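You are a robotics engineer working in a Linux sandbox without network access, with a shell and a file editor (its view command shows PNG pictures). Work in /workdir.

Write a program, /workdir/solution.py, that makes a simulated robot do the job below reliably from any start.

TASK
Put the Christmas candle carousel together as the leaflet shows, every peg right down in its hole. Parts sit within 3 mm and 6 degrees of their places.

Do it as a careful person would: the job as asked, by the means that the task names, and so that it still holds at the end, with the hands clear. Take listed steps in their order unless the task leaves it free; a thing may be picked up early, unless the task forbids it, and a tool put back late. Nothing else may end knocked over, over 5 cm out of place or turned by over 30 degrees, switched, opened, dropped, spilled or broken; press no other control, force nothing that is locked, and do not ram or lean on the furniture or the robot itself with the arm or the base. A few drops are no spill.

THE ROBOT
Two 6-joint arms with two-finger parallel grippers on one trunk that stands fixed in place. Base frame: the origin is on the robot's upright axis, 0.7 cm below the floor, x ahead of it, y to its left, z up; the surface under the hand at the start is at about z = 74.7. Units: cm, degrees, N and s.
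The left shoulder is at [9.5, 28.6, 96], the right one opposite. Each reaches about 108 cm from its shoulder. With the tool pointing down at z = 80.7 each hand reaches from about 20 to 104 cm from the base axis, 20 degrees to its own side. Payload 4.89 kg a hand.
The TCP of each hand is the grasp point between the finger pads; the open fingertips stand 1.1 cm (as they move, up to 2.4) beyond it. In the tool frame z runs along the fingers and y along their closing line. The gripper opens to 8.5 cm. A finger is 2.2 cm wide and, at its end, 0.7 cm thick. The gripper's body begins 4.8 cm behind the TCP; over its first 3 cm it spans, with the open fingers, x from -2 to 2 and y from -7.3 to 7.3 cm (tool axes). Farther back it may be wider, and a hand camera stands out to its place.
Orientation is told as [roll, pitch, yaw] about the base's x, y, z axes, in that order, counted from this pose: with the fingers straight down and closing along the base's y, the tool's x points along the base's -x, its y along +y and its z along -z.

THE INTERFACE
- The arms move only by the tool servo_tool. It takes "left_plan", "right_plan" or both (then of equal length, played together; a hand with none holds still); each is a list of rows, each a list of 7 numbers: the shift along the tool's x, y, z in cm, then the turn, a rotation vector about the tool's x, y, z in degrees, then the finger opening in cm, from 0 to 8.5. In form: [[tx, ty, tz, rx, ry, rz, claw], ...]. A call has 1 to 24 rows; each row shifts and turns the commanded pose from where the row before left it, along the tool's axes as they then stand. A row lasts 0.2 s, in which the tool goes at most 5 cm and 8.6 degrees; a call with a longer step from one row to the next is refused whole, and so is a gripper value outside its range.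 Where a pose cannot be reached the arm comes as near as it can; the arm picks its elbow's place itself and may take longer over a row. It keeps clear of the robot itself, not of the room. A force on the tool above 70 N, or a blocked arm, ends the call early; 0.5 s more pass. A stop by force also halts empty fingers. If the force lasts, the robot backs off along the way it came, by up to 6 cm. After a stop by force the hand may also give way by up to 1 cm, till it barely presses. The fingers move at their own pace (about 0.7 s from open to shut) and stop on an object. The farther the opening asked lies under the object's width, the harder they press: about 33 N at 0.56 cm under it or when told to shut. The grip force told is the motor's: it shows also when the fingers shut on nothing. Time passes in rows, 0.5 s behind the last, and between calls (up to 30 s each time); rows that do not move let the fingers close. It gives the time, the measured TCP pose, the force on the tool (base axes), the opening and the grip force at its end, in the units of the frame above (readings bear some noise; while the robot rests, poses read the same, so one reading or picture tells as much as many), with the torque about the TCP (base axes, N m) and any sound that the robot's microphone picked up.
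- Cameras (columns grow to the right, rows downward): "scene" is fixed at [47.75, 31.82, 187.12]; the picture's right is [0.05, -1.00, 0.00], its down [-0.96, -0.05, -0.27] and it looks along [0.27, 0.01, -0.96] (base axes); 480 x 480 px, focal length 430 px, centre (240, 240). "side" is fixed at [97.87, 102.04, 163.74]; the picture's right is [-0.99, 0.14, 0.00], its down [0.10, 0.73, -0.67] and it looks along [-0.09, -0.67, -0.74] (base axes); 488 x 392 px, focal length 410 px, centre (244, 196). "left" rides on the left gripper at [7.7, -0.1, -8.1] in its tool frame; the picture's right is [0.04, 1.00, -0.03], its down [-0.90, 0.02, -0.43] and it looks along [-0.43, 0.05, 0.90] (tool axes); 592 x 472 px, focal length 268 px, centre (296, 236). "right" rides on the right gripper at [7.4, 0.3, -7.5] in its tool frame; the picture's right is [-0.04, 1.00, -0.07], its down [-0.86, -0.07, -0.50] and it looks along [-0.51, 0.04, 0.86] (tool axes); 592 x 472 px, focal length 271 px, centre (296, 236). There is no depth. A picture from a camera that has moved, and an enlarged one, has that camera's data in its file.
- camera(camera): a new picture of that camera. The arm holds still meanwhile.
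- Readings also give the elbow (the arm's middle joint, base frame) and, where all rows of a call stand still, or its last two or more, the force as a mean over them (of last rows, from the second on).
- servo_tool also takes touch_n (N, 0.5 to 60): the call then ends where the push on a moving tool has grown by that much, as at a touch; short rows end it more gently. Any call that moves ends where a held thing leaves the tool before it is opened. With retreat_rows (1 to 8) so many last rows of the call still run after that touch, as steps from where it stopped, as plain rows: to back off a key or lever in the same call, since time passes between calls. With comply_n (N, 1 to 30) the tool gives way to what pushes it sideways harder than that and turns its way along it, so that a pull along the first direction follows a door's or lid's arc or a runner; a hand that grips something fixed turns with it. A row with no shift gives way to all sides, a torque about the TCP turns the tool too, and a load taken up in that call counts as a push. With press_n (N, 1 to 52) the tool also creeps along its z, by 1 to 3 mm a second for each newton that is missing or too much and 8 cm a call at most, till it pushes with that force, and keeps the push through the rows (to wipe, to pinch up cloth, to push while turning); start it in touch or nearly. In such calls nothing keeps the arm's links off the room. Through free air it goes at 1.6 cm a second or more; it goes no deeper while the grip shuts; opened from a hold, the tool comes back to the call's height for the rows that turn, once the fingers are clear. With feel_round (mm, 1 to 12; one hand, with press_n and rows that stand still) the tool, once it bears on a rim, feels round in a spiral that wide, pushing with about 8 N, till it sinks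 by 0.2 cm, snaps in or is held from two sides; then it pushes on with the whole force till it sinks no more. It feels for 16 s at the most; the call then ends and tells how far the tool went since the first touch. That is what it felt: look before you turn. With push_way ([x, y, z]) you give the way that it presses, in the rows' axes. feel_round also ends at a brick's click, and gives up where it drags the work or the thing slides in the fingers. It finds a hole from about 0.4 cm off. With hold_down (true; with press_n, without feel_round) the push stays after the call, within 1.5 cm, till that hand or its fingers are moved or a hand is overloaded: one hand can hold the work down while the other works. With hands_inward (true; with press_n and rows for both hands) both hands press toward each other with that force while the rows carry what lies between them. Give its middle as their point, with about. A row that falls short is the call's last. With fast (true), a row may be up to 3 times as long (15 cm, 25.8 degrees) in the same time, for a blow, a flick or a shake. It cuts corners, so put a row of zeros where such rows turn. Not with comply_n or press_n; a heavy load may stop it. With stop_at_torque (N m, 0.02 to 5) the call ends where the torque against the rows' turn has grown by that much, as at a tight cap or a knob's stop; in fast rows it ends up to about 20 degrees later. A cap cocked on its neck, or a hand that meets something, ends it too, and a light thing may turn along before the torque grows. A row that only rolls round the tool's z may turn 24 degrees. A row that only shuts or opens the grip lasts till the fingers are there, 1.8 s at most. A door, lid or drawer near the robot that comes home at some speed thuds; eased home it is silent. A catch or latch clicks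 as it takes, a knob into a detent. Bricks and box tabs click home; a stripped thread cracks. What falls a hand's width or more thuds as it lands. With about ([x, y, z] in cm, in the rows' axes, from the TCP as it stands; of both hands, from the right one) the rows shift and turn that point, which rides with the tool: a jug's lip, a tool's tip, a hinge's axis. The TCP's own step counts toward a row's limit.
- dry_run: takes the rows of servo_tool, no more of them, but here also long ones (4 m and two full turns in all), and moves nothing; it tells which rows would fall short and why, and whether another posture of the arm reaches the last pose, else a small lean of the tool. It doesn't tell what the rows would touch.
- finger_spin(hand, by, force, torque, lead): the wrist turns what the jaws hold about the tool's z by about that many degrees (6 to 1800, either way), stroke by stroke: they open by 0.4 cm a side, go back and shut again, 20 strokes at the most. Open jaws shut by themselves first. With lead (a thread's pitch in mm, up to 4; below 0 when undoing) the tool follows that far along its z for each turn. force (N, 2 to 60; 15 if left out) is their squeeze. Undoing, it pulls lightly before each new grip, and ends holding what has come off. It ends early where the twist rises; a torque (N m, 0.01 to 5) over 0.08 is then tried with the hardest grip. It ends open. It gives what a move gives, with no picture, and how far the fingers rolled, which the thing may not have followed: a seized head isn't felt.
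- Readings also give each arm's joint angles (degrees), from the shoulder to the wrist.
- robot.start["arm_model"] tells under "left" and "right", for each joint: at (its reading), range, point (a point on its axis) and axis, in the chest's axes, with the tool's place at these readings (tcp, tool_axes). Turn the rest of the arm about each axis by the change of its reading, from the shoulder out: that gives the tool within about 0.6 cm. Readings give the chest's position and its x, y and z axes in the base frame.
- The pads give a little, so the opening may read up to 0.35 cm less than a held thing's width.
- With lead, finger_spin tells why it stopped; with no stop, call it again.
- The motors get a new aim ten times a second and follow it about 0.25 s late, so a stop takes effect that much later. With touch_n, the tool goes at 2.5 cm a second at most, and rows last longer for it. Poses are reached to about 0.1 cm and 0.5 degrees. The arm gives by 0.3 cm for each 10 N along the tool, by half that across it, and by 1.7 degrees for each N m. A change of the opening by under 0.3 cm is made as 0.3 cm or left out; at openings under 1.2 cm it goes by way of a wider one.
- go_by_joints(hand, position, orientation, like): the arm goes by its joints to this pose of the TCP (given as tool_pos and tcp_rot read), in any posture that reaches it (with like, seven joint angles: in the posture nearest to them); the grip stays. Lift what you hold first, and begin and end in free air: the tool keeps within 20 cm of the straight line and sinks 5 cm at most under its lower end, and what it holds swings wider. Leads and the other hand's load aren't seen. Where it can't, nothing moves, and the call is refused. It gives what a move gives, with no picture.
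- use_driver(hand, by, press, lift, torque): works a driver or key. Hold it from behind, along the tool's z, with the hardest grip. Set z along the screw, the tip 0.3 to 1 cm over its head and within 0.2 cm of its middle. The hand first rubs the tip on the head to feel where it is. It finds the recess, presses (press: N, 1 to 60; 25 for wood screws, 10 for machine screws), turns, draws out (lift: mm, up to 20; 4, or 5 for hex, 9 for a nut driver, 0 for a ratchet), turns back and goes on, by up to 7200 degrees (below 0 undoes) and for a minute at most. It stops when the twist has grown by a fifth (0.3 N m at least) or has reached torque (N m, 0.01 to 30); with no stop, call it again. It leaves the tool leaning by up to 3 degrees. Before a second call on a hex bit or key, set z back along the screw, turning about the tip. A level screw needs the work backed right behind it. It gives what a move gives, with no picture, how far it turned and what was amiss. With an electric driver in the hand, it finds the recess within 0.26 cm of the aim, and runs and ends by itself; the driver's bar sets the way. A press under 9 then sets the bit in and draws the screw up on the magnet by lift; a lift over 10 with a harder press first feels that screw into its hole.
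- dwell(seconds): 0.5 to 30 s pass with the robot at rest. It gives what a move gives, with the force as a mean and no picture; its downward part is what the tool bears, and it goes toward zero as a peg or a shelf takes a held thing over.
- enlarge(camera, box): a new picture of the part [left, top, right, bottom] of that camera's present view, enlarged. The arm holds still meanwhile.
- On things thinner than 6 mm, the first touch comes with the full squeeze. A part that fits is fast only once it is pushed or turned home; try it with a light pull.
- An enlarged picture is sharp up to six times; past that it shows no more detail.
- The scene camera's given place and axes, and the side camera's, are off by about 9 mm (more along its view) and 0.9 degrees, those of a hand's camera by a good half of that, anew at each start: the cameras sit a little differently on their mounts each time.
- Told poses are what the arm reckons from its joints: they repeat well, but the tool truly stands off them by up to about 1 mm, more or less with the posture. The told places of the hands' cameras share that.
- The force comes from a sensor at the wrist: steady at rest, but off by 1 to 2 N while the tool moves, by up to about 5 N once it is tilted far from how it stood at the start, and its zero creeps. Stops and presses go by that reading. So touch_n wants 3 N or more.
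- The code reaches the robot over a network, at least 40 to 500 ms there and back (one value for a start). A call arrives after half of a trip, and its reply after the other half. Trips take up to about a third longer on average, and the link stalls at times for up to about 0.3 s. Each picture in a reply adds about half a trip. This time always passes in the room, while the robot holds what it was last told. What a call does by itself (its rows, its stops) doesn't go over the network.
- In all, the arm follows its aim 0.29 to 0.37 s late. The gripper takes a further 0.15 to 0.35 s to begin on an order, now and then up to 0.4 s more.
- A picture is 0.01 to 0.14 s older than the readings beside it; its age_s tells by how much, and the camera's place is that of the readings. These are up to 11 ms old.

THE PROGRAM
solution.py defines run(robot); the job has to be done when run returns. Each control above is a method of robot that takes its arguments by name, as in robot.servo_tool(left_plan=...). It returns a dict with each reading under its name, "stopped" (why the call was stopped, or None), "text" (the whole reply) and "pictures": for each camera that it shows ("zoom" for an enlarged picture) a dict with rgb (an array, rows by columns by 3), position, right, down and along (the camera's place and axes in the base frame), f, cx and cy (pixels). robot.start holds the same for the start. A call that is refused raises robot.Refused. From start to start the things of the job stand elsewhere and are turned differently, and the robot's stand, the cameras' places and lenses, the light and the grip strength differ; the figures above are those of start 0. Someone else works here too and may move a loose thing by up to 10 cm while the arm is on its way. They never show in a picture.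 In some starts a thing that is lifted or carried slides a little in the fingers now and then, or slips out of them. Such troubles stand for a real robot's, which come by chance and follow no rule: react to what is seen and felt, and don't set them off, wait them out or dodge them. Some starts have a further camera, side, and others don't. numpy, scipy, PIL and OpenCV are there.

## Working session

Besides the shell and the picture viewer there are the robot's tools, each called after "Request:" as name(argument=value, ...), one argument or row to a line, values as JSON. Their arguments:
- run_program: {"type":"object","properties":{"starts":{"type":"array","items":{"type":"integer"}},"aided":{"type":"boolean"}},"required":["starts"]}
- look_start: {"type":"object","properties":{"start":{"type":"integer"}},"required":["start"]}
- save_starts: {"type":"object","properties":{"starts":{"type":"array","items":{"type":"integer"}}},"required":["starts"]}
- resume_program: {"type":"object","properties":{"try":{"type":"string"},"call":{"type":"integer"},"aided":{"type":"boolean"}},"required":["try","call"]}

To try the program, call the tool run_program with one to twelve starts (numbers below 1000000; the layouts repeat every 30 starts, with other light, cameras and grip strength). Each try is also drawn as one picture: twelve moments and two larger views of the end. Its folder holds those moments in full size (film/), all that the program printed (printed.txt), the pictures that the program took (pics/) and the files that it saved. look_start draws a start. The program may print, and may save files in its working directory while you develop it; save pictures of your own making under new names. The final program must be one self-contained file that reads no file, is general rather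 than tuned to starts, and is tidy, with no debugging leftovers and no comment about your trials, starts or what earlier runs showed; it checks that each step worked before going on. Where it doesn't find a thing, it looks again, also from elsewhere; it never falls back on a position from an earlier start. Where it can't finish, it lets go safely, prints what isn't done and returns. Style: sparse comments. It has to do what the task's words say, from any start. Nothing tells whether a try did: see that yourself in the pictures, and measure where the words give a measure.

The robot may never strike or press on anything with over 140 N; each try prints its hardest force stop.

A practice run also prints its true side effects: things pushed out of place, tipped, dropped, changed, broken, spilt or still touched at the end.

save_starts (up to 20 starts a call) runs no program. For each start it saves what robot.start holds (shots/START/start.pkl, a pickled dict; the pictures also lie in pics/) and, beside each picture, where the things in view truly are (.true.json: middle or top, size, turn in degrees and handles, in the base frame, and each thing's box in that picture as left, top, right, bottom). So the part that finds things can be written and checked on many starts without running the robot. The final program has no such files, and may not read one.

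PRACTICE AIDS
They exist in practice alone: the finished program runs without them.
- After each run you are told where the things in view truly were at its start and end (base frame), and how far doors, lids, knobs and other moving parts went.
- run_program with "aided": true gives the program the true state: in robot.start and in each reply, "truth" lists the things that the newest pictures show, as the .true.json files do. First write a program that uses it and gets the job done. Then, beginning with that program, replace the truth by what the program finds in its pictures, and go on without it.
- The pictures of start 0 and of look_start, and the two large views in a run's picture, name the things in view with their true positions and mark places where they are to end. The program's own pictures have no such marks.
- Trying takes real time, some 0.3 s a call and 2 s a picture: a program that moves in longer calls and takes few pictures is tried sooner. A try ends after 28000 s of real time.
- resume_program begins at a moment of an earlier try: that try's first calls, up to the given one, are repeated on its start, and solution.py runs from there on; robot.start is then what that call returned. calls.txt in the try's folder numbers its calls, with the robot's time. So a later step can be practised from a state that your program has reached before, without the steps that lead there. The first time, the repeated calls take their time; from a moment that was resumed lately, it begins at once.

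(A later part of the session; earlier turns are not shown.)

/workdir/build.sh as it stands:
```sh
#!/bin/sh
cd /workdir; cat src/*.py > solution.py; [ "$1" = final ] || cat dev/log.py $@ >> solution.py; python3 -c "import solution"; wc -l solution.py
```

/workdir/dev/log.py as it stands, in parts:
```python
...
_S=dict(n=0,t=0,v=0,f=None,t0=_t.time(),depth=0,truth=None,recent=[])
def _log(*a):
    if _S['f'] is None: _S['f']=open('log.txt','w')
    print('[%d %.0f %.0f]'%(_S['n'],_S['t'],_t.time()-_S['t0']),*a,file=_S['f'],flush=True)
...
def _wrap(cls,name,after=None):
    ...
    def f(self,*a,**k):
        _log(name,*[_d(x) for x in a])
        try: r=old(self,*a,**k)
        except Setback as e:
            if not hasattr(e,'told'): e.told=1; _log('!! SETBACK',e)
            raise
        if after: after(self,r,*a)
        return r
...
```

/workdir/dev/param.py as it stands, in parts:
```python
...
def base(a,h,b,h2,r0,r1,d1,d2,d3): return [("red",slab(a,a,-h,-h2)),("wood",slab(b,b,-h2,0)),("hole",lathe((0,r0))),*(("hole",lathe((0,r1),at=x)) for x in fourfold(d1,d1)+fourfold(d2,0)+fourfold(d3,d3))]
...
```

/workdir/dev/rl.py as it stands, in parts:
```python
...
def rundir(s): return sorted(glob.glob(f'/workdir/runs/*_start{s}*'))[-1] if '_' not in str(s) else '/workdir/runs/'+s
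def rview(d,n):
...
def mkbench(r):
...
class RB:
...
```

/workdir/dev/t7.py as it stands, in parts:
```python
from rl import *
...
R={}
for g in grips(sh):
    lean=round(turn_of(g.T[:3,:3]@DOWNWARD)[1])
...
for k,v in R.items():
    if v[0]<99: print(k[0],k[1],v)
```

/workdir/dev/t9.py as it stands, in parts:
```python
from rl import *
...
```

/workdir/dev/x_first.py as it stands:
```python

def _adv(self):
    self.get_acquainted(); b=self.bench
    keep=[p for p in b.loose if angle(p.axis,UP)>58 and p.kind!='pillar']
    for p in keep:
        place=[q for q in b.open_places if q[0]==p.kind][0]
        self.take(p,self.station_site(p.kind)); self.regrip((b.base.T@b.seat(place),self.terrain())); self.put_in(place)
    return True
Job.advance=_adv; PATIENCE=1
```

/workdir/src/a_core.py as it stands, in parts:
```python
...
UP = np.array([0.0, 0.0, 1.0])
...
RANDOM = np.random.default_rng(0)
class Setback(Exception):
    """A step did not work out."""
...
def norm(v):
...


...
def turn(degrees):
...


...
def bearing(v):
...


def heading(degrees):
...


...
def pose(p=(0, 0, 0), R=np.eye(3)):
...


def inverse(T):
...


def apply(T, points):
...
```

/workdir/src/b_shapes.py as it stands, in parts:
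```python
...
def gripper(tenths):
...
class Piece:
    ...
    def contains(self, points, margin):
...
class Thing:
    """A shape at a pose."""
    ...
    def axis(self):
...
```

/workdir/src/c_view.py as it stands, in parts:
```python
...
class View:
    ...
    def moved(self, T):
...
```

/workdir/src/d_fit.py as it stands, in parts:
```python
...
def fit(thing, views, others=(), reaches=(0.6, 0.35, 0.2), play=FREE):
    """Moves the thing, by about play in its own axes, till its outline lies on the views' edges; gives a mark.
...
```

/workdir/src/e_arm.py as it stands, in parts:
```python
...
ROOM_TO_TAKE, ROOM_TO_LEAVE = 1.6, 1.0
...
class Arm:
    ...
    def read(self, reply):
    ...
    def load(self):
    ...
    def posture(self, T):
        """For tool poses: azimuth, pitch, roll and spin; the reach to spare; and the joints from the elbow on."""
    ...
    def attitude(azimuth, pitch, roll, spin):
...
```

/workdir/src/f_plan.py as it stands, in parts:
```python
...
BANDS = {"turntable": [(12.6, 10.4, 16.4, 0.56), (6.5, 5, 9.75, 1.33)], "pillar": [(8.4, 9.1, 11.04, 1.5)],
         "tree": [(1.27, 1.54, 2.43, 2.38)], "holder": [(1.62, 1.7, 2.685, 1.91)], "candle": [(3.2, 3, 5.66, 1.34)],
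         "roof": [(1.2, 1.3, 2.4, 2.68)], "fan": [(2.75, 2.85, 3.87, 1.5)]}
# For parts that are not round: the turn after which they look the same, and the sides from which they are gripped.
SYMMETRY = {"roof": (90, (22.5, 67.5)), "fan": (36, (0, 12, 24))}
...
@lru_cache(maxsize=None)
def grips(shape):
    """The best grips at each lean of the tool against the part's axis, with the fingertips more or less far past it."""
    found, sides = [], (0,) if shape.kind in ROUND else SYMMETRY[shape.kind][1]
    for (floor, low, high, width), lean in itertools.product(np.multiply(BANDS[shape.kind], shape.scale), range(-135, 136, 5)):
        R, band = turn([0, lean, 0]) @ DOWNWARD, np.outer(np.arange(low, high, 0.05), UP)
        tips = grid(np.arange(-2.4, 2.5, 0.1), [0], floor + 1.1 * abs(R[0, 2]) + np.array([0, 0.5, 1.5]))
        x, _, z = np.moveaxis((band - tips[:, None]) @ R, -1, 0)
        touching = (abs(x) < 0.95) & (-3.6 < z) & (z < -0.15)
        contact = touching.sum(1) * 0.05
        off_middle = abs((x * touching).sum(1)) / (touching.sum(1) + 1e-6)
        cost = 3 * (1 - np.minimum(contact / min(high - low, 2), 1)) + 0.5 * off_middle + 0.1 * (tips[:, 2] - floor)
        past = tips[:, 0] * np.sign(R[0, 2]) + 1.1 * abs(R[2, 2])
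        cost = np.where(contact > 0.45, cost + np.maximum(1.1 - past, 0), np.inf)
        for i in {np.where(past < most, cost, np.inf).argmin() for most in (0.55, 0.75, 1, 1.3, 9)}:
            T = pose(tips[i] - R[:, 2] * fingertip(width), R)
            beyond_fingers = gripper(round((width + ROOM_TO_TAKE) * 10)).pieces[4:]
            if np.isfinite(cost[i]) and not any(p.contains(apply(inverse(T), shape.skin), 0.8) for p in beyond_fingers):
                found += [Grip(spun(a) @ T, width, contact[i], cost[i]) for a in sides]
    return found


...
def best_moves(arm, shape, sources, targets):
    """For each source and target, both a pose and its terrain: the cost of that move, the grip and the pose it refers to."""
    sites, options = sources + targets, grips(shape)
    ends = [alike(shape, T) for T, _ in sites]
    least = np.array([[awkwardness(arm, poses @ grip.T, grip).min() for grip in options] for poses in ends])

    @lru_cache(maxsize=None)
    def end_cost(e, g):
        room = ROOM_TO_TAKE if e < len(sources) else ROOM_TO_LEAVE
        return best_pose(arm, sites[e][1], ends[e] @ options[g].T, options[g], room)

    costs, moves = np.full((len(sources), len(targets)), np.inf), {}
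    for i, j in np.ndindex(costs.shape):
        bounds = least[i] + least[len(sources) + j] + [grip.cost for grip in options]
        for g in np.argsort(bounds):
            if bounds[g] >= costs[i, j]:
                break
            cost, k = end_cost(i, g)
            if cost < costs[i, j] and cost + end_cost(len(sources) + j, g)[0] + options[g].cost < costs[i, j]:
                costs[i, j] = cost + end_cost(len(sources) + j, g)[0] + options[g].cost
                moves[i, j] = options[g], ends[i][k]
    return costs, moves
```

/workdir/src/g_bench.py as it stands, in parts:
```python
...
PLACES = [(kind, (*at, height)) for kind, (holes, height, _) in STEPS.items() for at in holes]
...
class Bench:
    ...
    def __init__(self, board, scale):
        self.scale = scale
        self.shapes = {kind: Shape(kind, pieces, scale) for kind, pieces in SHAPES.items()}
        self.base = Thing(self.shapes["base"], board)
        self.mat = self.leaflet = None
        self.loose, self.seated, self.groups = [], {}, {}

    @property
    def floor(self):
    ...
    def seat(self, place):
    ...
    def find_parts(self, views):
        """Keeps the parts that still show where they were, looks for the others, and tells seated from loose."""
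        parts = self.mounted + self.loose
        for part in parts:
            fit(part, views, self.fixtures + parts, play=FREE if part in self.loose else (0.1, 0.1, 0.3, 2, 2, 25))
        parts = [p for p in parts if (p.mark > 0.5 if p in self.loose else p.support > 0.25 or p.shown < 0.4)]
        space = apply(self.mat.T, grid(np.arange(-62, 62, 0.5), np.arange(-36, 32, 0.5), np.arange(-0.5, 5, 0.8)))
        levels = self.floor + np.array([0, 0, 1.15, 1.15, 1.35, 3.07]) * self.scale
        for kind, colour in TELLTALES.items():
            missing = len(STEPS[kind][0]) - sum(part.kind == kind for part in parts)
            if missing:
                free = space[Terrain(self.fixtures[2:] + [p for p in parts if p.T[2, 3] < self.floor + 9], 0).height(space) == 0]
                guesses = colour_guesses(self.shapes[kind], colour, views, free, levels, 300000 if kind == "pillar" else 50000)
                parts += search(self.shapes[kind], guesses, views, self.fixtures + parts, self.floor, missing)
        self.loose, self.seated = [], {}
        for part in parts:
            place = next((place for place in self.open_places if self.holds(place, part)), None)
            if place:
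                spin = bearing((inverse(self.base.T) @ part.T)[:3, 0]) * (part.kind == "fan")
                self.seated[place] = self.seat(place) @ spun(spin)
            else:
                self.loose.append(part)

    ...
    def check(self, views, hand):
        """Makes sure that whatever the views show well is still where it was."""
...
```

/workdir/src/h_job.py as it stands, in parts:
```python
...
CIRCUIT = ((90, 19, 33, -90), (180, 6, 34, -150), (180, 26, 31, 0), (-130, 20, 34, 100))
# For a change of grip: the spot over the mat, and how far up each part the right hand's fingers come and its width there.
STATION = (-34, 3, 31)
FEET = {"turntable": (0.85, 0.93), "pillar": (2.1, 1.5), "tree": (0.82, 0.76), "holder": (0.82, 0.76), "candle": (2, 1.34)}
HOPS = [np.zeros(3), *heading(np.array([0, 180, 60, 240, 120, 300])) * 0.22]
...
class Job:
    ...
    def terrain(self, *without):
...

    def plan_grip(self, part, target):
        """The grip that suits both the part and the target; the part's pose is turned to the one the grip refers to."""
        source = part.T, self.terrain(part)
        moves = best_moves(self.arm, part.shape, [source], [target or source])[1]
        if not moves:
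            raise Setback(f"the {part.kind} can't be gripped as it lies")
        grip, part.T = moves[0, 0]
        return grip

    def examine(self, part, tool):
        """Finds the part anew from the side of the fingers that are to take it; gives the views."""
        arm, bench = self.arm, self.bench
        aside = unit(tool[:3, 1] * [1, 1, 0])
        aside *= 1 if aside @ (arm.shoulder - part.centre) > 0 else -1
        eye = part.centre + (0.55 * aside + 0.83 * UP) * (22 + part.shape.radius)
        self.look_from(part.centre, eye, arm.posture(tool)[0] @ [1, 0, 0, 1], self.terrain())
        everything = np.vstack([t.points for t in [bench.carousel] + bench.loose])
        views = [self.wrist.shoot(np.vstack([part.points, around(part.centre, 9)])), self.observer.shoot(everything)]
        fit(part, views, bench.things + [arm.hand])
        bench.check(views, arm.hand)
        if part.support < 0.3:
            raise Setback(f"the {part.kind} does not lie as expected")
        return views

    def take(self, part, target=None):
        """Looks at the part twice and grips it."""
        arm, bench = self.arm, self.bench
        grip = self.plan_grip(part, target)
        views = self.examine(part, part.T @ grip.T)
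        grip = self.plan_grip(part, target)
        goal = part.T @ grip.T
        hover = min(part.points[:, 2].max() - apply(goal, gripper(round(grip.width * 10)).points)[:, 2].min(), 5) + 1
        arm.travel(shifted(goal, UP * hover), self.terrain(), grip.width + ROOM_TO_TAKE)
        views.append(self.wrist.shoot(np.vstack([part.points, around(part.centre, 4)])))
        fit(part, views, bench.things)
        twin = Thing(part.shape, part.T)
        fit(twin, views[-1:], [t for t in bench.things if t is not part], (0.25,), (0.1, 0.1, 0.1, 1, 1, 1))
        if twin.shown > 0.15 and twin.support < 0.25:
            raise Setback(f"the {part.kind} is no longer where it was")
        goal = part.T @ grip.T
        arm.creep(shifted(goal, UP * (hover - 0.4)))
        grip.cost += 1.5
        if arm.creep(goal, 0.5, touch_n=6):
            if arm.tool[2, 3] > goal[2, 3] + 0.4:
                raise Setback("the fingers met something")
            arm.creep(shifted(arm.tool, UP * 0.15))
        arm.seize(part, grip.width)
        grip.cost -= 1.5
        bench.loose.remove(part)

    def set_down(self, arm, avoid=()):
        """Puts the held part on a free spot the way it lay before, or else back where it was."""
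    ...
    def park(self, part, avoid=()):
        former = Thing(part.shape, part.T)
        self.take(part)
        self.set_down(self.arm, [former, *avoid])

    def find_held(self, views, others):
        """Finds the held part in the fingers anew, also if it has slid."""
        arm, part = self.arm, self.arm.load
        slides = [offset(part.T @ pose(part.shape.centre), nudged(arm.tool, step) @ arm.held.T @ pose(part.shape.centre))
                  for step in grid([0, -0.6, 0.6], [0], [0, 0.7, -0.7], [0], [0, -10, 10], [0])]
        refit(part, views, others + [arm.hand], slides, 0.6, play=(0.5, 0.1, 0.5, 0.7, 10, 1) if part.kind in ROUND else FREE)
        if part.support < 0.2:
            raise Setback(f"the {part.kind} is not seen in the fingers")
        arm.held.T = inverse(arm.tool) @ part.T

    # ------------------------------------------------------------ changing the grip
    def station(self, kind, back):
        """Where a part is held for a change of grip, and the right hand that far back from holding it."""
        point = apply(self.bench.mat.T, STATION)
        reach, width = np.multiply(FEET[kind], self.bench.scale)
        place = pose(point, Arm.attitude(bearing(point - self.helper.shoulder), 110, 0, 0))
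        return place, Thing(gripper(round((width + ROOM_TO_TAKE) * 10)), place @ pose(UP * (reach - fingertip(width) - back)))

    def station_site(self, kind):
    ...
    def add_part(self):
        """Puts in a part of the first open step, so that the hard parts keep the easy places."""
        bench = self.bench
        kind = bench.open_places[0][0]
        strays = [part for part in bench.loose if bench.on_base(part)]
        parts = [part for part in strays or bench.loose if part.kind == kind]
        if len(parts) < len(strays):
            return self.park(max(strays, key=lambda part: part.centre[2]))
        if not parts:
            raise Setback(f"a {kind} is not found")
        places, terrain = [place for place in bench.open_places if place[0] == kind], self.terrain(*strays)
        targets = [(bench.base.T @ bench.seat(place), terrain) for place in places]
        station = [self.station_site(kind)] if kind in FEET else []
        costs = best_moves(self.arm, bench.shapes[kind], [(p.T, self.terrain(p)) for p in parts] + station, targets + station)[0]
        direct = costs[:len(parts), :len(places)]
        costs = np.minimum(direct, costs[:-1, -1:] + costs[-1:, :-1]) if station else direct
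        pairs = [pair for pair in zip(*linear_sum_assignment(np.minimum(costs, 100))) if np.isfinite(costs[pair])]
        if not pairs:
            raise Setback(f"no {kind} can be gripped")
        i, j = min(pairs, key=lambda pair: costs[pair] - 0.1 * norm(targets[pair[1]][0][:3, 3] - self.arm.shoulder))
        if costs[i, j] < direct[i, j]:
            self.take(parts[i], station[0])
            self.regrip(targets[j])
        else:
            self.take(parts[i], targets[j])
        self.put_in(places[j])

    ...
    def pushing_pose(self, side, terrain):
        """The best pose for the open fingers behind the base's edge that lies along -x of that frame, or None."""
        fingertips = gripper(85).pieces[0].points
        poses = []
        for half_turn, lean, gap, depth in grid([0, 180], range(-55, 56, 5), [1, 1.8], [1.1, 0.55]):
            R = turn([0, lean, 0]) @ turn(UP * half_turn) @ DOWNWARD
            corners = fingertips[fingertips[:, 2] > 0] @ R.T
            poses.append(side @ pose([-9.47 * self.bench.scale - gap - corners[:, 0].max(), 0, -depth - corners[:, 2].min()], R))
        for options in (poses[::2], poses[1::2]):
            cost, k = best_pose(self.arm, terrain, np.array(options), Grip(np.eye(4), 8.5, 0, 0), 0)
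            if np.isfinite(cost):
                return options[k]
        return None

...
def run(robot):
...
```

```bash
cd /workdir && for s in 60 73; do tail -n +8 runs/012_start$s/log.txt | grep -v "fit take\|FULL.*force on" | head -70| cut -c1-190; done
```

```text
[55 53 93] take tree@[48.2 26.9 75.7] t100 
[58 85 115]    fit examine tree [17, 18] d [ 0.02  0.07 -0.01] [-0.2 -0.1 -0. ] sup 0.70 shown 2.00
[62 93 122]    servo {'touch_n': 6}  F [-0.3, -0.3, 0.2] w 4.08
[62 93 122] seize tree@[48.2 26.9 75.8] t100 
[63 95 124]     left w 2.4 F [-0.3  0.   0.1]
[63 95 124]    -> lean 90 w 2.4 q [  1.   8.  -6. -38.]
[63 95 124] regrip 
[65 104 134] !! SETBACK the arm stopped: it fell short
[66 105 136] end cpu 29
[55 43 83] take tree@[50.6 30.8 76. ] t109 
[58 72 103]    fit examine tree [17, 18] d [-0.03 -0.06  0.03] [0.2 0.4 0. ] sup 0.67 shown 1.98
[62 78 108]    servo {'touch_n': 6}  F [-0.1, 0.1, -0.4] w 4.04
[62 78 108] seize tree@[50.7 30.8 76. ] t110 
[63 80 111]     left w 2.41 F [ 0.1  0.1 -0.2]
[63 80 111]    -> lean 110 w 2.41 q [  2.  -0.   0. -45.]
[63 80 111] regrip 
[65 88 121] !! SETBACK the arm stopped: it fell short
[66 89 122] end cpu 28
```

```bash
cd /workdir && tail -n 4 runs/012_start60/calls.txt | cut -c1-900; ls runs/012_start60 runs/012_start60/film; python3 - <<'E'
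import sys; sys.path.insert(0,'/workdir/dev')
from rl import *
d=rundir(60); rb=RB(d); j=Job(rb); b=j.bench=mkbench(pickle.load(open(glob.glob(d+'/survey*.pkl')[0],'rb')))
h=j.helper
print(h.shoulder,h.aside,h.wrist,h.length,j.arm.aside, rb.start['arm_model']['right']['range'])
for T in (h.tool,j.lookout,j.station('tree',8)[1].T,j.station('tree',0)[1].T): print(T[:3,3],*h.posture(T))
E
```

```text
63 95.2 s servo_tool
64 99.6 s servo_tool
65 103.5 s servo_tool
66 104.8 s servo_tool
runs/012_start60:
calls.txt
film
film.png
fits.pkl
log.txt
pics
printed.txt
solution.py
start.pkl
survey55.pkl
views

runs/012_start60/film:
00_0s.png
01_6s.png
02_15s.png
03_25s.png
04_30s.png
05_36s.png
06_43s.png
07_49s.png
08_57s.png
09_90s.png
10_100s.png
11_105s.png
[  5.99 -41.98  95.99] 13.394194 10.002675 24.198491999999998 -13.394369000000003 [[-170.0, 170.0], [-95.0, 112.0], [0.0, 0.0], [2.0, 164.0], [-66.0, 273.0], [-170.0, 170.0], [-175.0, 175.0]]
[ 47.13  -5.11 110.62] [ 27.84   0.     0.   -27.84] 23.335737563935446 [[ 10.   -39.86 138.25]
 [ 44.54 -21.62 134.82]
 [ 38.28  -9.78 134.82]
 [ 47.13  -5.11 134.82]]
[ 44.17 -24.88 106.57] [-21.59   6.71  43.18  76.31] 49.7440713108 [[-13.2  -34.38 133.15]
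 [ 22.   -48.31 122.93]
 [ 26.93 -35.86 122.93]
 [ 36.16 -39.52 124.1 ]]
[ 47.96   2.64 103.58] [ 26.41 111.22  19.07  -7.23] 40.73872423206259 [[ 34.35 -27.9  124.35]
 [ 41.58 -24.31  85.97]
 [ 35.62 -12.31  85.97]
 [ 32.38 -13.92  95.3 ]]
[ 53.11   8.12 106.31] [ 29.84 110.83  15.87  -5.94] 33.557907054973015 [[ 33.36 -26.28 124.46]
 [ 47.28 -18.3   88.69]
 [ 40.61  -6.68  88.69]
 [ 37.53  -8.45  98.04]]
```

View /workdir/runs/012_start60/film.png

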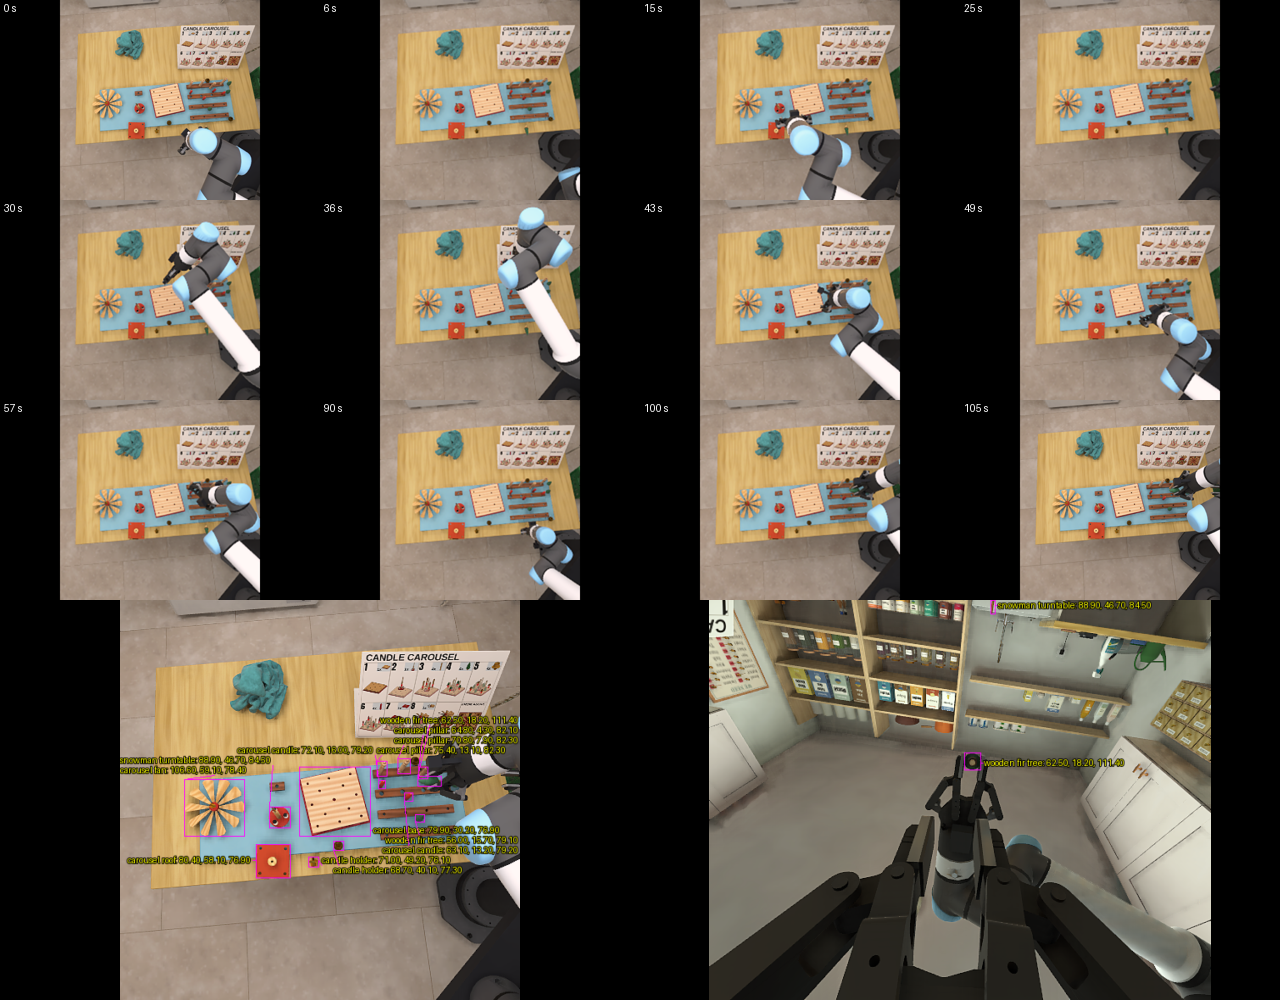

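```bash
cd /workdir && python3 - <<'E'
p='src/h_job.py'; s=open(p).read()
s=s.replace('''        point = apply(self.bench.mat.T, STATION)
''','''        shoulder = self.helper.shoulder * [1, 1, 0]
        way = bearing(apply(self.bench.mat.T, (-28, 3, 0)) - shoulder)
''')
s=s.replace('''pose(point, Arm.attitude(bearing(point - self.helper.shoulder), 110, 0, 0))''','''pose(shoulder + heading(way) * 79 + UP * (self.bench.floor + 32), Arm.attitude(way, 109, 0, 0))''')
s=s.replace('''# For a change of grip: the spot over the mat, and how far up each part the right hand's fingers come and its width there.
STATION = (-34, 3, 31)
''','''# For a change of grip: how far up each part the right hand's fingers come, and its width there.
''')
open(p,'w').write(s)
p='dev/log.py'; s=open(p).read()
s=s.replace("            return o\n","            _S['last']=o.get('text')\n            return o\n")
s=s.replace("_log('!! SETBACK',e)","_log('!! SETBACK',e,_S['last'].replace('\\n',' ') if 'short' in str(e) else '')")
open(p,'w').write(s)
E
python3 - <<'E'
import sys; sys.path.insert(0,'/workdir/dev')
from rl import *
import cProfile,pstats
d=rundir(60); rb=RB(d); j=Job(rb); r=pickle.load(open(glob.glob(d+'/survey*.pkl')[0],'rb')); b=j.bench=mkbench(r); j.helper.tool=j.lookout
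def f():
    kind='tree'
    parts=[p for p in b.loose if p.kind==kind]; places=[p for p in PLACES if p[0]==kind]; ter=j.terrain()
    st=[j.station_site(kind)] if kind in FEET else []
    c,m=best_moves(j.arm,b.shapes[kind],[(p.T,j.terrain(p)) for p in parts]+st,[(b.base.T@b.seat(p),ter) for p in places]+st)
    V=[rview(d,n)[0].moved(T) for n,T in zip(r['ids'],r['Ts'])]; b.loose=[]; b.find_parts(V)
cProfile.run('f()','/tmp/p'); pstats.Stats('/tmp/p').sort_stats('cumtime').print_stats('workdir',16)
E
```

```text
Tue Jan  5 07:22:53 2027    /tmp/p

         15456556 function calls (15447336 primitive calls) in 27.888 seconds

   Ordered by: cumulative time
   List reduced from 349 to 98 due to restriction <'workdir'>
   List reduced from 98 to 16 due to restriction <16>

   ncalls  tottime  percall  cumtime  percall filename:lineno(function)
        1    0.015    0.015   24.517   24.517 /workdir/src/g_bench.py:79(find_parts)
        7    0.003    0.000   22.503    3.215 /workdir/src/d_fit.py:155(search)
      330    0.408    0.001   12.956    0.039 /workdir/src/d_fit.py:24(fit)
        7    0.057    0.008    8.624    1.232 /workdir/src/d_fit.py:112(climb)
       49    3.857    0.079    8.265    0.169 /workdir/src/d_fit.py:78(rate)
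     4541    0.309    0.000    6.861    0.002 /workdir/src/b_shapes.py:184(outline)
    20979    0.711    0.000    4.510    0.000 /workdir/src/b_shapes.py:102(contour)
   120634    1.987    0.000    3.708    0.000 /workdir/src/b_shapes.py:89(entry)
    49056    0.490    0.000    2.942    0.000 /workdir/src/b_shapes.py:176(hides)
   249615    0.804    0.000    2.820    0.000 /workdir/src/a_core.py:31(unit)
        1    0.009    0.009    2.698    2.698 /workdir/src/f_plan.py:79(best_moves)
   301125    0.216    0.000    2.540    0.000 /workdir/src/a_core.py:23(norm)
     3463    0.436    0.000    2.153    0.001 /workdir/src/d_fit.py:7(edge_offsets)
    20979    0.061    0.000    1.835    0.000 /workdir/src/a_core.py:57(swing)
        7    0.098    0.014    1.833    0.262 /workdir/src/d_fit.py:140(colour_guesses)
     6268    0.244    0.000    1.624    0.000 /workdir/src/e_arm.py:74(posture)
```

```bash
cd /workdir && python3 - <<'E'
p='src/f_plan.py'; s=open(p).read()
s=s.replace('''# For parts that are not round''','''# Further bands, good only for shifting a part.
HANDLES = {"turntable": [(0.2, 1.21, 1.82, 6.54)], "pillar": [(4.4, 5, 7, 1.44)], "candle": [(0, 0.3, 3.7, 1.34)],
           "tree": [(0.2, 1.54, 2.43, 2.38), (-1.35, 0.3, 0.96, 0.76)], "holder": [(-1.35, 0.2, 0.96, 0.76), (-0.7, 0.2, 0.96, 0.76)]}
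# For parts that are not round''')
s=s.replace('def grips(shape):','def grips(shape, shifting):')
s=s.replace('''    for (floor, low, high, width), lean in itertools.product(np.multiply(BANDS[shape.kind], shape.scale), range(-135, 136, 5)):
''','''    bands, surface = BANDS[shape.kind] + HANDLES.get(shape.kind, []) * shifting, np.vstack([shape.points, shape.skin])
    for (floor, low, high, width), lean in itertools.product(np.multiply(bands, shape.scale), range(-175, 181, 5)):
''')
s=s.replace('''            beyond_fingers = gripper(round((width + ROOM_TO_TAKE) * 10)).pieces[4:]
            if np.isfinite(cost[i]) and not any(p.contains(apply(inverse(T), shape.skin), 0.8) for p in beyond_fingers):
''','''            pieces = gripper(round(width * 10)).pieces[:4] + gripper(round((width + ROOM_TO_TAKE) * 10)).pieces[4:]
            if np.isfinite(cost[i]) and not any(p.contains(apply(inverse(T), surface), 0.8 if k > 3 else -0.08) for k, p in enumerate(pieces)):
''')
s=s.replace('sources + targets, grips(shape)','sources + targets, grips(shape, targets[0] is sources[0])')
open(p,'w').write(s)

p='src/h_job.py'; s=open(p).read()
i=s.index('    def plan_grip'); j=s.index('    def examine')
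s=s[:i]+'''    def find_grip(self, part, target=None, without=()):
        """The grip that suits the part and its target, if any, and the pose of the part that it refers to; or None."""
        source = part.T, self.terrain(part, *without)
        return best_moves(self.arm, part.shape, [source], [target or source])[1].get((0, 0))

    def plan_grip(self, part, target):
        move = self.find_grip(part, target)
        if not move:
            raise Setback(f"the {part.kind} can't be gripped as it lies")
        grip, part.T = move
        return grip

'''+s[j:]
s=s.replace('''        self.take(part)
        self.set_down(self.arm, [former, *avoid])
''','''        self.take(part)
        if part.kind == "holder" and part.axis[2] < -0.6:
            self.arm.origin = pose(part.T[:3, 3], turn([0, 100, 0]) @ turn(UP * 180 * (self.arm.held.T[2, 0] < 0)))
        self.set_down(self.arm, [former, *avoid])

    def make_room(self, part):
        """Shifts a part that can't be put in from where it lies, or else a neighbour that is in the way."""
        near = sorted(self.bench.loose, key=lambda other: norm(other.points - part.centre).min())
        for other in [part] + (near[:4] if self.find_grip(part, without=near[:4]) else []):
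            if self.find_grip(other):
                return self.park(other)
        raise Setback(f"the {part.kind} can't be gripped")
''')
s=s.replace('''            raise Setback(f"no {kind} can be gripped")
''','''            return self.make_room(parts[RANDOM.integers(len(parts))])
''')
open(p,'w').write(s)
E
sed -i 's/grips(sh)/grips(sh,True)/' dev/t7.py; python3 dev/t7.py 16 turntable 100; ./build.sh dev/x_first.py
```

```text
mat pos [ 16.89 -25.57   0.62] axis [-0.06 -0.98 -0.19] L 104.77693898107113 near []
-175 6.3 [4.63  inf  inf  inf  inf]
-170 6.3 [3.94  inf  inf  inf  inf]
-165 6.3 [3.4 inf inf inf inf]
-160 6.3 [2.91  inf  inf  inf  inf]
-155 6.3 [2.45  inf  inf 3.34  inf]
-150 6.3 [2.03 4.49 4.49 2.26  inf]
-145 6.3 [1.66 2.32 2.32 1.88  inf]
-140 6.3 [1.33 1.55 1.55 1.55  inf]
-135 6.3 [1.09 1.33 1.33 1.33  inf]
-130 6.3 [0.84 1.06 1.06 1.06  inf]
130 6.3 [1.15 1.38 1.38 1.38 4.18]
135 6.3 [1.41 1.65 1.65 1.65  inf]
140 6.3 [1.68 1.91 1.91 1.91  inf]
145 6.3 [2.03 2.25 2.25 2.25  inf]
150 6.3 [2.42 2.64 2.64 2.64  inf]
155 6.3 [2.86 3.07 3.07 3.07  inf]
160 6.3 [3.33 4.17 3.92 3.53  inf]
165 6.3 [3.85  inf  inf 4.15  inf]
170 6.3 [4.41  inf  inf  inf  inf]
175 6.3 [5.05  inf  inf  inf  inf]
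1613 solution.py
```

Request:
run_program(
  starts=[60,73],
  aided=true,
)

```text
start 60: the program ran to its end; ended at 142 s after 82 calls; force stops 0; side effects: none; picture: runs/013_start60/film.png
truly, at the start (base frame, cm): carousel fan middle [106.6, 59.1, 78.4], turned 116.0 degrees; carousel roof middle [80.4, 58.1, 76.9], turned -137.0 degrees; snowman turntable middle [88.9, 46.7, 84.5], turned -132.0 degrees; carousel base middle [79.9, 30.2, 76.9], turned -123.0 degrees; carousel pillar middle [75.4, 13.1, 82.3], turned -7.0 degrees; candle holder middle [71.0, 49.2, 76.1], turned 38.0 degrees; carousel candle middle [72.1, 16.0, 79.2], turned -83.0 degrees; wooden fir tree middle [56.0, 15.7, 79.1], turned -83.0 degrees; carousel pillar middle [70.8, 7.9, 82.3], turned -131.0 degrees; candle holder middle [42.0, 11.2, 77.3], turned -166.0 degrees; carousel candle middle [63.1, 13.2, 79.2], turned 53.0 degrees; wooden fir tree middle [57.9, -6.2, 79.1], turned 12.0 degrees; carousel pillar middle [64.8, 4.3, 82.1], turned 63.0 degrees; candle holder middle [68.7, 40.1, 77.3], turned 135.0 degrees; carousel candle middle [61.8, 4.7, 79.2], turned 158.0 degrees; wooden fir tree middle [48.1, 26.9, 75.8], turned 13.0 degrees
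truly, at the end (base frame, cm): carousel fan middle [106.6, 59.1, 78.4], turned 116.0 degrees; carousel roof middle [80.4, 58.1, 76.9], turned -137.0 degrees; snowman turntable middle [88.9, 46.7, 84.5], turned -132.0 degrees; carousel base middle [79.9, 30.2, 76.9], turned -123.0 degrees; carousel pillar middle [75.4, 13.1, 82.3], turned -7.0 degrees; candle holder middle [71.0, 49.2, 76.1], turned 38.0 degrees; carousel candle middle [72.1, 16.0, 79.2], turned -83.0 degrees; wooden fir tree middle [56.0, 15.7, 79.1], turned -83.0 degrees; carousel pillar middle [70.8, 7.9, 82.3], turned -131.0 degrees; candle holder middle [42.0, 11.2, 77.3], turned -166.0 degrees; carousel candle middle [63.1, 13.2, 79.2], turned 53.0 degrees; wooden fir tree middle [57.9, -6.2, 79.1], turned 12.0 degrees; carousel pillar middle [64.8, 4.3, 82.1], turned 63.0 degrees; candle holder middle [68.7, 40.1, 77.3], turned 135.0 degrees; carousel candle middle [61.8, 4.7, 79.2], turned 158.0 degrees; wooden fir tree middle [35.0, 5.9, 75.8], turned -124.0 degrees
Looking again: the tree is no longer where it was
Not done: turntable, pillar, pillar, pillar, pillar, tree, tree, tree, tree, holder, holder, holder, holder, candle, candle, candle, candle, roof, fan

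start 73: the program ran to its end; ended at 123 s after 83 calls; force stops 0; side effects: none; picture: runs/013_start73/film.png
truly, at the start (base frame, cm): carousel fan middle [109.1, 59.9, 78.3], turned -163.0 degrees; carousel roof middle [88.1, 56.2, 77.2], turned -14.0 degrees; snowman turntable middle [94.7, 41.8, 84.5], turned 103.0 degrees; carousel base middle [79.4, 32.7, 76.9], turned -133.0 degrees; carousel pillar middle [74.2, 14.3, 82.0], turned -116.0 degrees; candle holder middle [40.8, 21.2, 76.1], turned -114.0 degrees; carousel candle middle [67.6, 20.9, 79.1], turned -113.0 degrees; wooden fir tree middle [65.9, 23.8, 79.0], turned -146.0 degrees; carousel pillar middle [65.7, 12.4, 82.0], turned 167.0 degrees; candle holder middle [71.6, 44.3, 77.3], turned 167.0 degrees; carousel candle middle [62.8, 15.9, 79.1], turned 52.0 degrees; wooden fir tree middle [50.7, 30.8, 76.0], turned 43.0 degrees; carousel pillar middle [63.1, 6.2, 82.2], turned -70.0 degrees; candle holder middle [50.1, 16.8, 77.3], turned -83.0 degrees; carousel candle middle [55.7, 11.4, 79.1], turned 159.0 degrees; wooden fir tree middle [64.8, 39.0, 79.0], turned 168.0 degrees
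truly, at the end (base frame, cm): carousel fan middle [109.1, 59.9, 78.3], turned -163.0 degrees; carousel roof middle [88.1, 56.2, 77.2], turned -14.0 degrees; snowman turntable middle [94.7, 41.8, 84.5], turned 103.0 degrees; carousel base middle [79.4, 32.7, 76.9], turned -133.0 degrees; carousel pillar middle [74.2, 14.3, 82.0], turned -116.0 degrees; candle holder middle [40.8, 21.2, 76.1], turned -114.0 degrees; carousel candle middle [67.6, 20.9, 79.1], turned -113.0 degrees; wooden fir tree middle [65.9, 23.8, 79.0], turned -146.0 degrees; carousel pillar middle [65.7, 12.4, 82.0], turned 167.0 degrees; candle holder middle [71.6, 44.3, 77.3], turned 167.0 degrees; carousel candle middle [62.8, 15.9, 79.1], turned 52.0 degrees; wooden fir tree middle [42.6, -2.5, 75.8], turned -47.0 degrees; carousel pillar middle [63.1, 6.2, 82.2], turned -70.0 degrees; candle holder middle [50.1, 16.8, 77.3], turned -83.0 degrees; carousel candle middle [55.7, 11.4, 79.1], turned 159.0 degrees; wooden fir tree middle [64.8, 39.0, 79.0], turned 168.0 degrees
Looking again: the pillar is no longer where it was
Not done: turntable, pillar, pillar, pillar, pillar, tree, tree, tree, tree, holder, holder, holder, holder, candle, candle, candle, candle, roof, fan
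```

```bash
cd /workdir && for s in 60 73; do tail -n +14 runs/013_start$s/log.txt | grep -v "fit take\|FULL.*force on\|] seize\|fit aligned" | head -70| cut -c1-490; done
```

```text
[63 97 125]     left w 2.4 F [0.  0.1 0.3]
[63 97 125]    -> lean 90 w 2.4 q [  1.   8.  -6. -38.]
[63 97 125] regrip 
[68 107 140]    fit find_held tree [20, 21] d [ 0.04 -0.02  0.  ] [ 0.4 -0.4 -0. ] sup 0.72 shown 1.72
[70 112 146]    servo {'touch_n': 5}  F [-0.2, -4.2, -3.9] w 2.36
[71 114 148]     right w 0.76 F [-1.1 -3.3 -3.8]
[72 116 150] take tree@[ 62.   17.9 107.7] t71 
[76 123 161]    fit examine tree [22, 23] d [ 0.03 -0.04 -0.03] [-0.8 -1.   0. ] sup 0.64 shown 1.43
[76 123 161]    fit check tree [22, 23] d [-0.01  0.03 -0.01] [ 0.1 -0.   0. ] sup 0.06 shown 1.00
[76 123 161] !! SETBACK the tree is no longer where it was 
[77 127 166] set_down 
[79 135 177]    servo {'touch_n': 4} stopped in row 9 ( F [0.5, 0.3, 0.7] w 0.76
[82 142 183] end cpu 29
[63 80 113]     left w 2.41 F [ 0.1  0.5 -0.5]
[63 80 113]    -> lean 115 w 2.41 q [ -0.  -4.   4. -43.]
[63 80 113] regrip 
[68 90 128]    fit find_held tree [20, 21] d [ 0.01 -0.01 -0.04] [0.5 0.8 0. ] sup 0.72 shown 1.83
[70 94 133]    servo {'touch_n': 5}  F [-2.9, 1.8, -1.0] w 2.44
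[71 96 135]     right w 0.75 F [-2.5  1.4 -0.9]
[72 97 137] take tree@[ 58.4  21.1 107.8] t71 
[77 105 148]    fit examine tree [22, 23] d [-0.    0.04  0.05] [0.  0.6 0. ] sup 0.70 shown 1.48
[77 105 148]    fit check pillar [22, 23] d [ 0.04 -0.    0.01] [-0.1  0.  -0. ] sup 0.12 shown 0.86
[77 105 148] !! SETBACK the pillar is no longer where it was 
[78 109 152] set_down 
[80 116 164]    servo {'touch_n': 4} stopped in row 10  F [0.2, 0.6, 1.1] w 0.75
[83 123 170] end cpu 29
```

```bash
cd /workdir && python3 - <<'E'
p='src/h_job.py'; s=open(p).read()
s=s.replace('''        fit(part, views, bench.things + [arm.hand])
        bench.check(views, arm.hand)
''','''        fit(part, views, bench.things + [arm.hand, self.helper.hand])
        if not self.helper.held and not bench.fresh:
            bench.check(views, arm.hand)
        bench.fresh = False
''')
s=s.replace('''        fit(part, views, bench.things)
        twin = Thing(part.shape, part.T)
        fit(twin, views[-1:], [t for t in bench.things if t is not part], (0.25,)''','''        others = [t for t in bench.things if t is not part] + [self.helper.hand]
        fit(part, views, others)
        twin = Thing(part.shape, part.T)
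        fit(twin, views[-1:], others, (0.25,)''')
open(p,'w').write(s)
p='src/g_bench.py'; s=open(p).read()
s=s.replace('''        self.loose, self.seated, self.groups = [], {}, {}
''','''        self.loose, self.seated, self.groups = [], {}, {}
        self.fresh = False
''')
s=s.replace("        self.loose, self.seated = [], {}\n","        self.loose, self.seated, self.fresh = [], {}, True\n")
open(p,'w').write(s)
E
./build.sh
```

```text
1608 solution.py
```

Request:
run_program(
  starts=[60,76,80,82],
)

```text
start 60: the program ran to its end; ended at 1749 s after 1116 calls; force stops 0; side effects: none; picture: runs/014_start60/film.png
truly, at the start (base frame, cm): carousel fan middle [106.6, 59.1, 78.4], turned 116.0 degrees; carousel roof middle [80.4, 58.1, 76.9], turned -137.0 degrees; snowman turntable middle [88.9, 46.7, 84.5], turned -132.0 degrees; carousel base middle [79.9, 30.2, 76.9], turned -123.0 degrees; carousel pillar middle [75.4, 13.1, 82.3], turned -7.0 degrees; candle holder middle [71.0, 49.2, 76.1], turned 38.0 degrees; carousel candle middle [72.1, 16.0, 79.2], turned -83.0 degrees; wooden fir tree middle [56.0, 15.7, 79.1], turned -83.0 degrees; carousel pillar middle [70.8, 7.9, 82.3], turned -131.0 degrees; candle holder middle [42.0, 11.2, 77.3], turned -166.0 degrees; carousel candle middle [63.1, 13.2, 79.2], turned 53.0 degrees; wooden fir tree middle [57.9, -6.2, 79.1], turned 12.0 degrees; carousel pillar middle [64.8, 4.3, 82.1], turned 63.0 degrees; candle holder middle [68.7, 40.1, 77.3], turned 135.0 degrees; carousel candle middle [61.8, 4.7, 79.2], turned 158.0 degrees; wooden fir tree middle [48.1, 26.9, 75.8], turned 13.0 degrees
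truly, at the end (base frame, cm): carousel fan middle [88.6, 48.7, 78.4], turned 115.0 degrees; carousel roof middle [80.0, 30.2, 89.6], turned 147.0 degrees; snowman turntable middle [80.0, 30.2, 85.5], turned -134.0 degrees; carousel base middle [79.9, 30.2, 76.9], turned -123.0 degrees; carousel pillar middle [85.5, 31.4, 83.1], turned 7.0 degrees; candle holder middle [70.0, 28.1, 78.3], turned -40.0 degrees; carousel candle middle [82.1, 20.2, 81.6], turned -130.0 degrees; wooden fir tree middle [86.2, 26.1, 80.1], turned 71.0 degrees; carousel pillar middle [78.8, 35.7, 83.1], turned -171.0 degrees; candle holder middle [82.1, 20.2, 78.3], turned -67.0 degrees; carousel candle middle [77.9, 40.3, 81.6], turned -18.0 degrees; wooden fir tree middle [83.9, 36.5, 80.1], turned -69.0 degrees; carousel pillar middle [74.4, 29.1, 83.1], turned 78.0 degrees; candle holder middle [77.8, 40.3, 78.3], turned 66.0 degrees; carousel candle middle [69.9, 28.1, 81.6], turned -173.0 degrees; wooden fir tree middle [75.9, 24.0, 80.1], turned 35.0 degrees
Looking again: the fan does not go in
Looking again: the fan does not go in
Looking again: the fan does not go in
Looking again: the fan does not go in
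Looking again: the fan does not go in
Looking again: the fan does not go in
Looking again: the fan does not go in
Not done: fan

start 76: the program ran to its end; ended at 1336 s after 1003 calls; force stops 0; side effects: none; picture: runs/014_start76/film.png
truly, at the start (base frame, cm): carousel fan middle [111.9, 50.1, 78.3], turned 43.0 degrees; carousel roof middle [88.5, 49.5, 77.2], turned 158.0 degrees; snowman turntable middle [109.4, 25.7, 76.7], turned -136.0 degrees; carousel base middle [81.9, 31.8, 76.9], turned -53.0 degrees; carousel pillar middle [75.2, 13.9, 82.0], turned -21.0 degrees; candle holder middle [54.7, 24.9, 77.3], turned -165.0 degrees; carousel candle middle [70.6, 18.5, 79.0], turned 19.0 degrees; wooden fir tree middle [90.6, 23.1, 77.8], turned -5.0 degrees; carousel pillar middle [70.6, 9.3, 82.0], turned 125.0 degrees; candle holder middle [56.0, -10.8, 76.2], turned -86.0 degrees; carousel candle middle [66.1, 13.9, 79.0], turned -6.0 degrees; wooden fir tree middle [71.4, 13.7, 79.0], turned 45.0 degrees; carousel pillar middle [66.0, 4.8, 82.0], turned -135.0 degrees; candle holder middle [45.6, 9.6, 77.3], turned 36.0 degrees; carousel candle middle [61.5, 9.4, 79.0], turned -135.0 degrees; wooden fir tree middle [41.0, 13.4, 77.8], turned -116.0 degrees
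truly, at the end (base frame, cm): carousel fan middle [36.3, 3.7, 77.2], turned -4.0 degrees; carousel roof middle [81.8, 31.9, 88.7], turned 126.0 degrees; snowman turntable middle [81.9, 31.8, 84.9], turned -94.0 degrees; carousel base middle [81.9, 31.8, 76.9], turned -53.0 degrees; carousel pillar middle [87.1, 31.0, 82.7], turned -3.0 degrees; candle holder middle [91.3, 30.4, 78.2], turned -127.0 degrees; carousel candle middle [72.5, 33.2, 81.3], turned 31.0 degrees; wooden fir tree middle [76.3, 27.7, 79.9], turned -87.0 degrees; carousel pillar middle [76.7, 32.6, 82.7], turned 151.0 degrees; candle holder middle [72.5, 33.2, 78.2], turned -58.0 degrees; carousel candle middle [91.3, 30.5, 81.3], turned 152.0 degrees; wooden fir tree middle [85.9, 26.2, 79.9], turned 43.0 degrees; carousel pillar middle [81.1, 26.6, 82.7], turned -43.0 degrees; candle holder middle [80.5, 22.3, 78.2], turned -11.0 degrees; carousel candle middle [80.5, 22.3, 81.3], turned -92.0 degrees; wooden fir tree middle [77.8, 37.4, 79.9], turned -153.0 degrees
Looking again: the fan does not go in
Looking again: the fan does not go in
Looking again: the fan does not go in
Looking again: the fan does not go in
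Looking again: the fan does not go in
Looking again: the fan does not go in
Looking again: the arm stopped: it fell short
Not done: fan

start 80: the program ran to its end; ended at 326 s after 205 calls; force stops 0; side effects: cc holder3 is still touched; picture: runs/014_start80/film.png
truly, at the start (base frame, cm): carousel fan middle [111.4, 40.8, 77.7], turned -170.0 degrees; carousel roof middle [89.9, 30.6, 76.5], turned -131.0 degrees; snowman turntable middle [109.0, 19.2, 83.9], turned -50.0 degrees; carousel base middle [95.7, 11.4, 76.2], turned -48.0 degrees; carousel pillar middle [85.9, -5.7, 81.6], turned -70.0 degrees; candle holder middle [55.0, 0.2, 75.2], turned -140.0 degrees; carousel candle middle [79.3, 0.8, 78.5], turned -175.0 degrees; wooden fir tree middle [57.7, -7.7, 78.4], turned 101.0 degrees; carousel pillar middle [81.0, -10.6, 81.6], turned -154.0 degrees; candle holder middle [79.9, 22.2, 76.6], turned 174.0 degrees; carousel candle middle [73.9, -4.8, 78.5], turned 140.0 degrees; wooden fir tree middle [76.7, 7.1, 78.4], turned -18.0 degrees; carousel pillar middle [76.1, -15.4, 81.6], turned -135.0 degrees; candle holder middle [62.3, 4.6, 76.6], turned 48.0 degrees; carousel candle middle [71.3, -10.5, 78.5], turned -135.0 degrees; wooden fir tree middle [87.0, -1.8, 78.4], turned 37.0 degrees
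truly, at the end (base frame, cm): carousel fan middle [111.4, 40.8, 77.7], turned -170.0 degrees; carousel roof middle [49.3, -18.2, 75.3], turned -176.0 degrees; snowman turntable middle [109.0, 19.2, 83.9], turned -50.0 degrees; carousel base middle [86.3, 21.7, 76.2], turned -48.0 degrees; carousel pillar middle [85.9, -5.7, 81.6], turned -70.0 degrees; candle holder middle [55.0, 0.2, 75.2], turned -140.0 degrees; carousel candle middle [79.3, 0.8, 78.5], turned -175.0 degrees; wooden fir tree middle [57.7, -7.7, 78.4], turned 101.0 degrees; carousel pillar middle [81.0, -10.6, 81.6], turned -154.0 degrees; candle holder middle [37.7, -14.8, 75.4], turned 121.0 degrees; carousel candle middle [73.9, -4.8, 78.5], turned 140.0 degrees; wooden fir tree middle [48.0, -2.7, 77.2], turned 27.0 degrees; carousel pillar middle [76.1, -15.4, 81.6], turned -135.0 degrees; candle holder middle [62.3, 4.6, 76.6], turned 48.0 degrees; carousel candle middle [71.3, -10.5, 78.5], turned -135.0 degrees; wooden fir tree middle [87.0, -1.8, 78.4], turned 37.0 degrees
Looking again: the arm stopped: it fell short
Looking again: the arm stopped: it fell short
Looking again: the arm stopped: it fell short
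Looking again: the arm stopped: it fell short
Looking again: the arm stopped: it fell short
Looking again: the arm stopped: it fell short
The hands are not clear: the arm stopped: it fell short
Not done: turntable, pillar, pillar, pillar, pillar, tree, tree, tree, tree, holder, holder, holder, holder, candle, candle, candle, candle, roof, fan

start 82: the program ran to its end; ended at 1455 s after 1165 calls; force stops 0; side effects: none; picture: runs/014_start82/film.png
truly, at the start (base frame, cm): carousel fan middle [109.8, 58.6, 78.1], turned -127.0 degrees; carousel roof middle [82.5, 55.8, 76.9], turned 59.0 degrees; snowman turntable middle [103.3, 34.0, 82.5], turned 6.0 degrees; carousel base middle [80.1, 30.5, 76.6], turned -135.0 degrees; carousel pillar middle [75.6, 14.7, 82.0], turned -139.0 degrees; candle holder middle [54.6, 18.7, 76.7], turned -60.0 degrees; carousel candle middle [72.2, 17.8, 78.9], turned -179.0 degrees; wooden fir tree middle [61.4, 13.1, 77.4], turned -139.0 degrees; carousel pillar middle [70.8, 9.6, 82.0], turned 134.0 degrees; candle holder middle [44.1, 9.2, 77.0], turned -113.0 degrees; carousel candle middle [65.7, 14.3, 78.9], turned 164.0 degrees; wooden fir tree middle [45.0, 16.6, 78.8], turned 16.0 degrees; carousel pillar middle [67.1, 1.7, 81.8], turned 154.0 degrees; candle holder middle [58.1, -3.3, 77.0], turned 167.0 degrees; carousel candle middle [60.2, 11.8, 78.9], turned 35.0 degrees; wooden fir tree middle [63.4, 36.5, 78.8], turned -71.0 degrees
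truly, at the end (base frame, cm): carousel fan middle [89.2, 49.6, 78.1], turned -128.0 degrees; carousel roof middle [80.1, 30.5, 89.3], turned 44.0 degrees; snowman turntable middle [80.2, 30.5, 85.2], turned 41.0 degrees; carousel base middle [80.1, 30.5, 76.6], turned -135.0 degrees; carousel pillar middle [85.8, 30.5, 82.8], turned -120.0 degrees; candle holder middle [69.9, 30.5, 78.0], turned -6.0 degrees; carousel candle middle [90.5, 30.4, 81.2], turned -146.0 degrees; wooden fir tree middle [85.4, 35.7, 79.8], turned 135.0 degrees; carousel pillar middle [80.1, 24.8, 82.8], turned -147.0 degrees; candle holder middle [80.2, 40.7, 78.0], turned -150.0 degrees; carousel candle middle [80.0, 20.2, 81.2], turned -127.0 degrees; wooden fir tree middle [85.4, 25.2, 79.8], turned 168.0 degrees; carousel pillar middle [74.5, 30.5, 82.8], turned -179.0 degrees; candle holder middle [80.1, 20.2, 78.0], turned -101.0 degrees; carousel candle middle [80.2, 40.7, 81.2], turned -72.0 degrees; wooden fir tree middle [74.9, 35.9, 79.8], turned -122.0 degrees
Looking again: the fan does not go in
Looking again: the fan does not go in
Looking again: the fan does not go in
Looking again: the fan does not go in
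Looking again: the fan does not go in
Looking again: the fan does not go in
Looking again: the fan does not go in
Not done: fan
```

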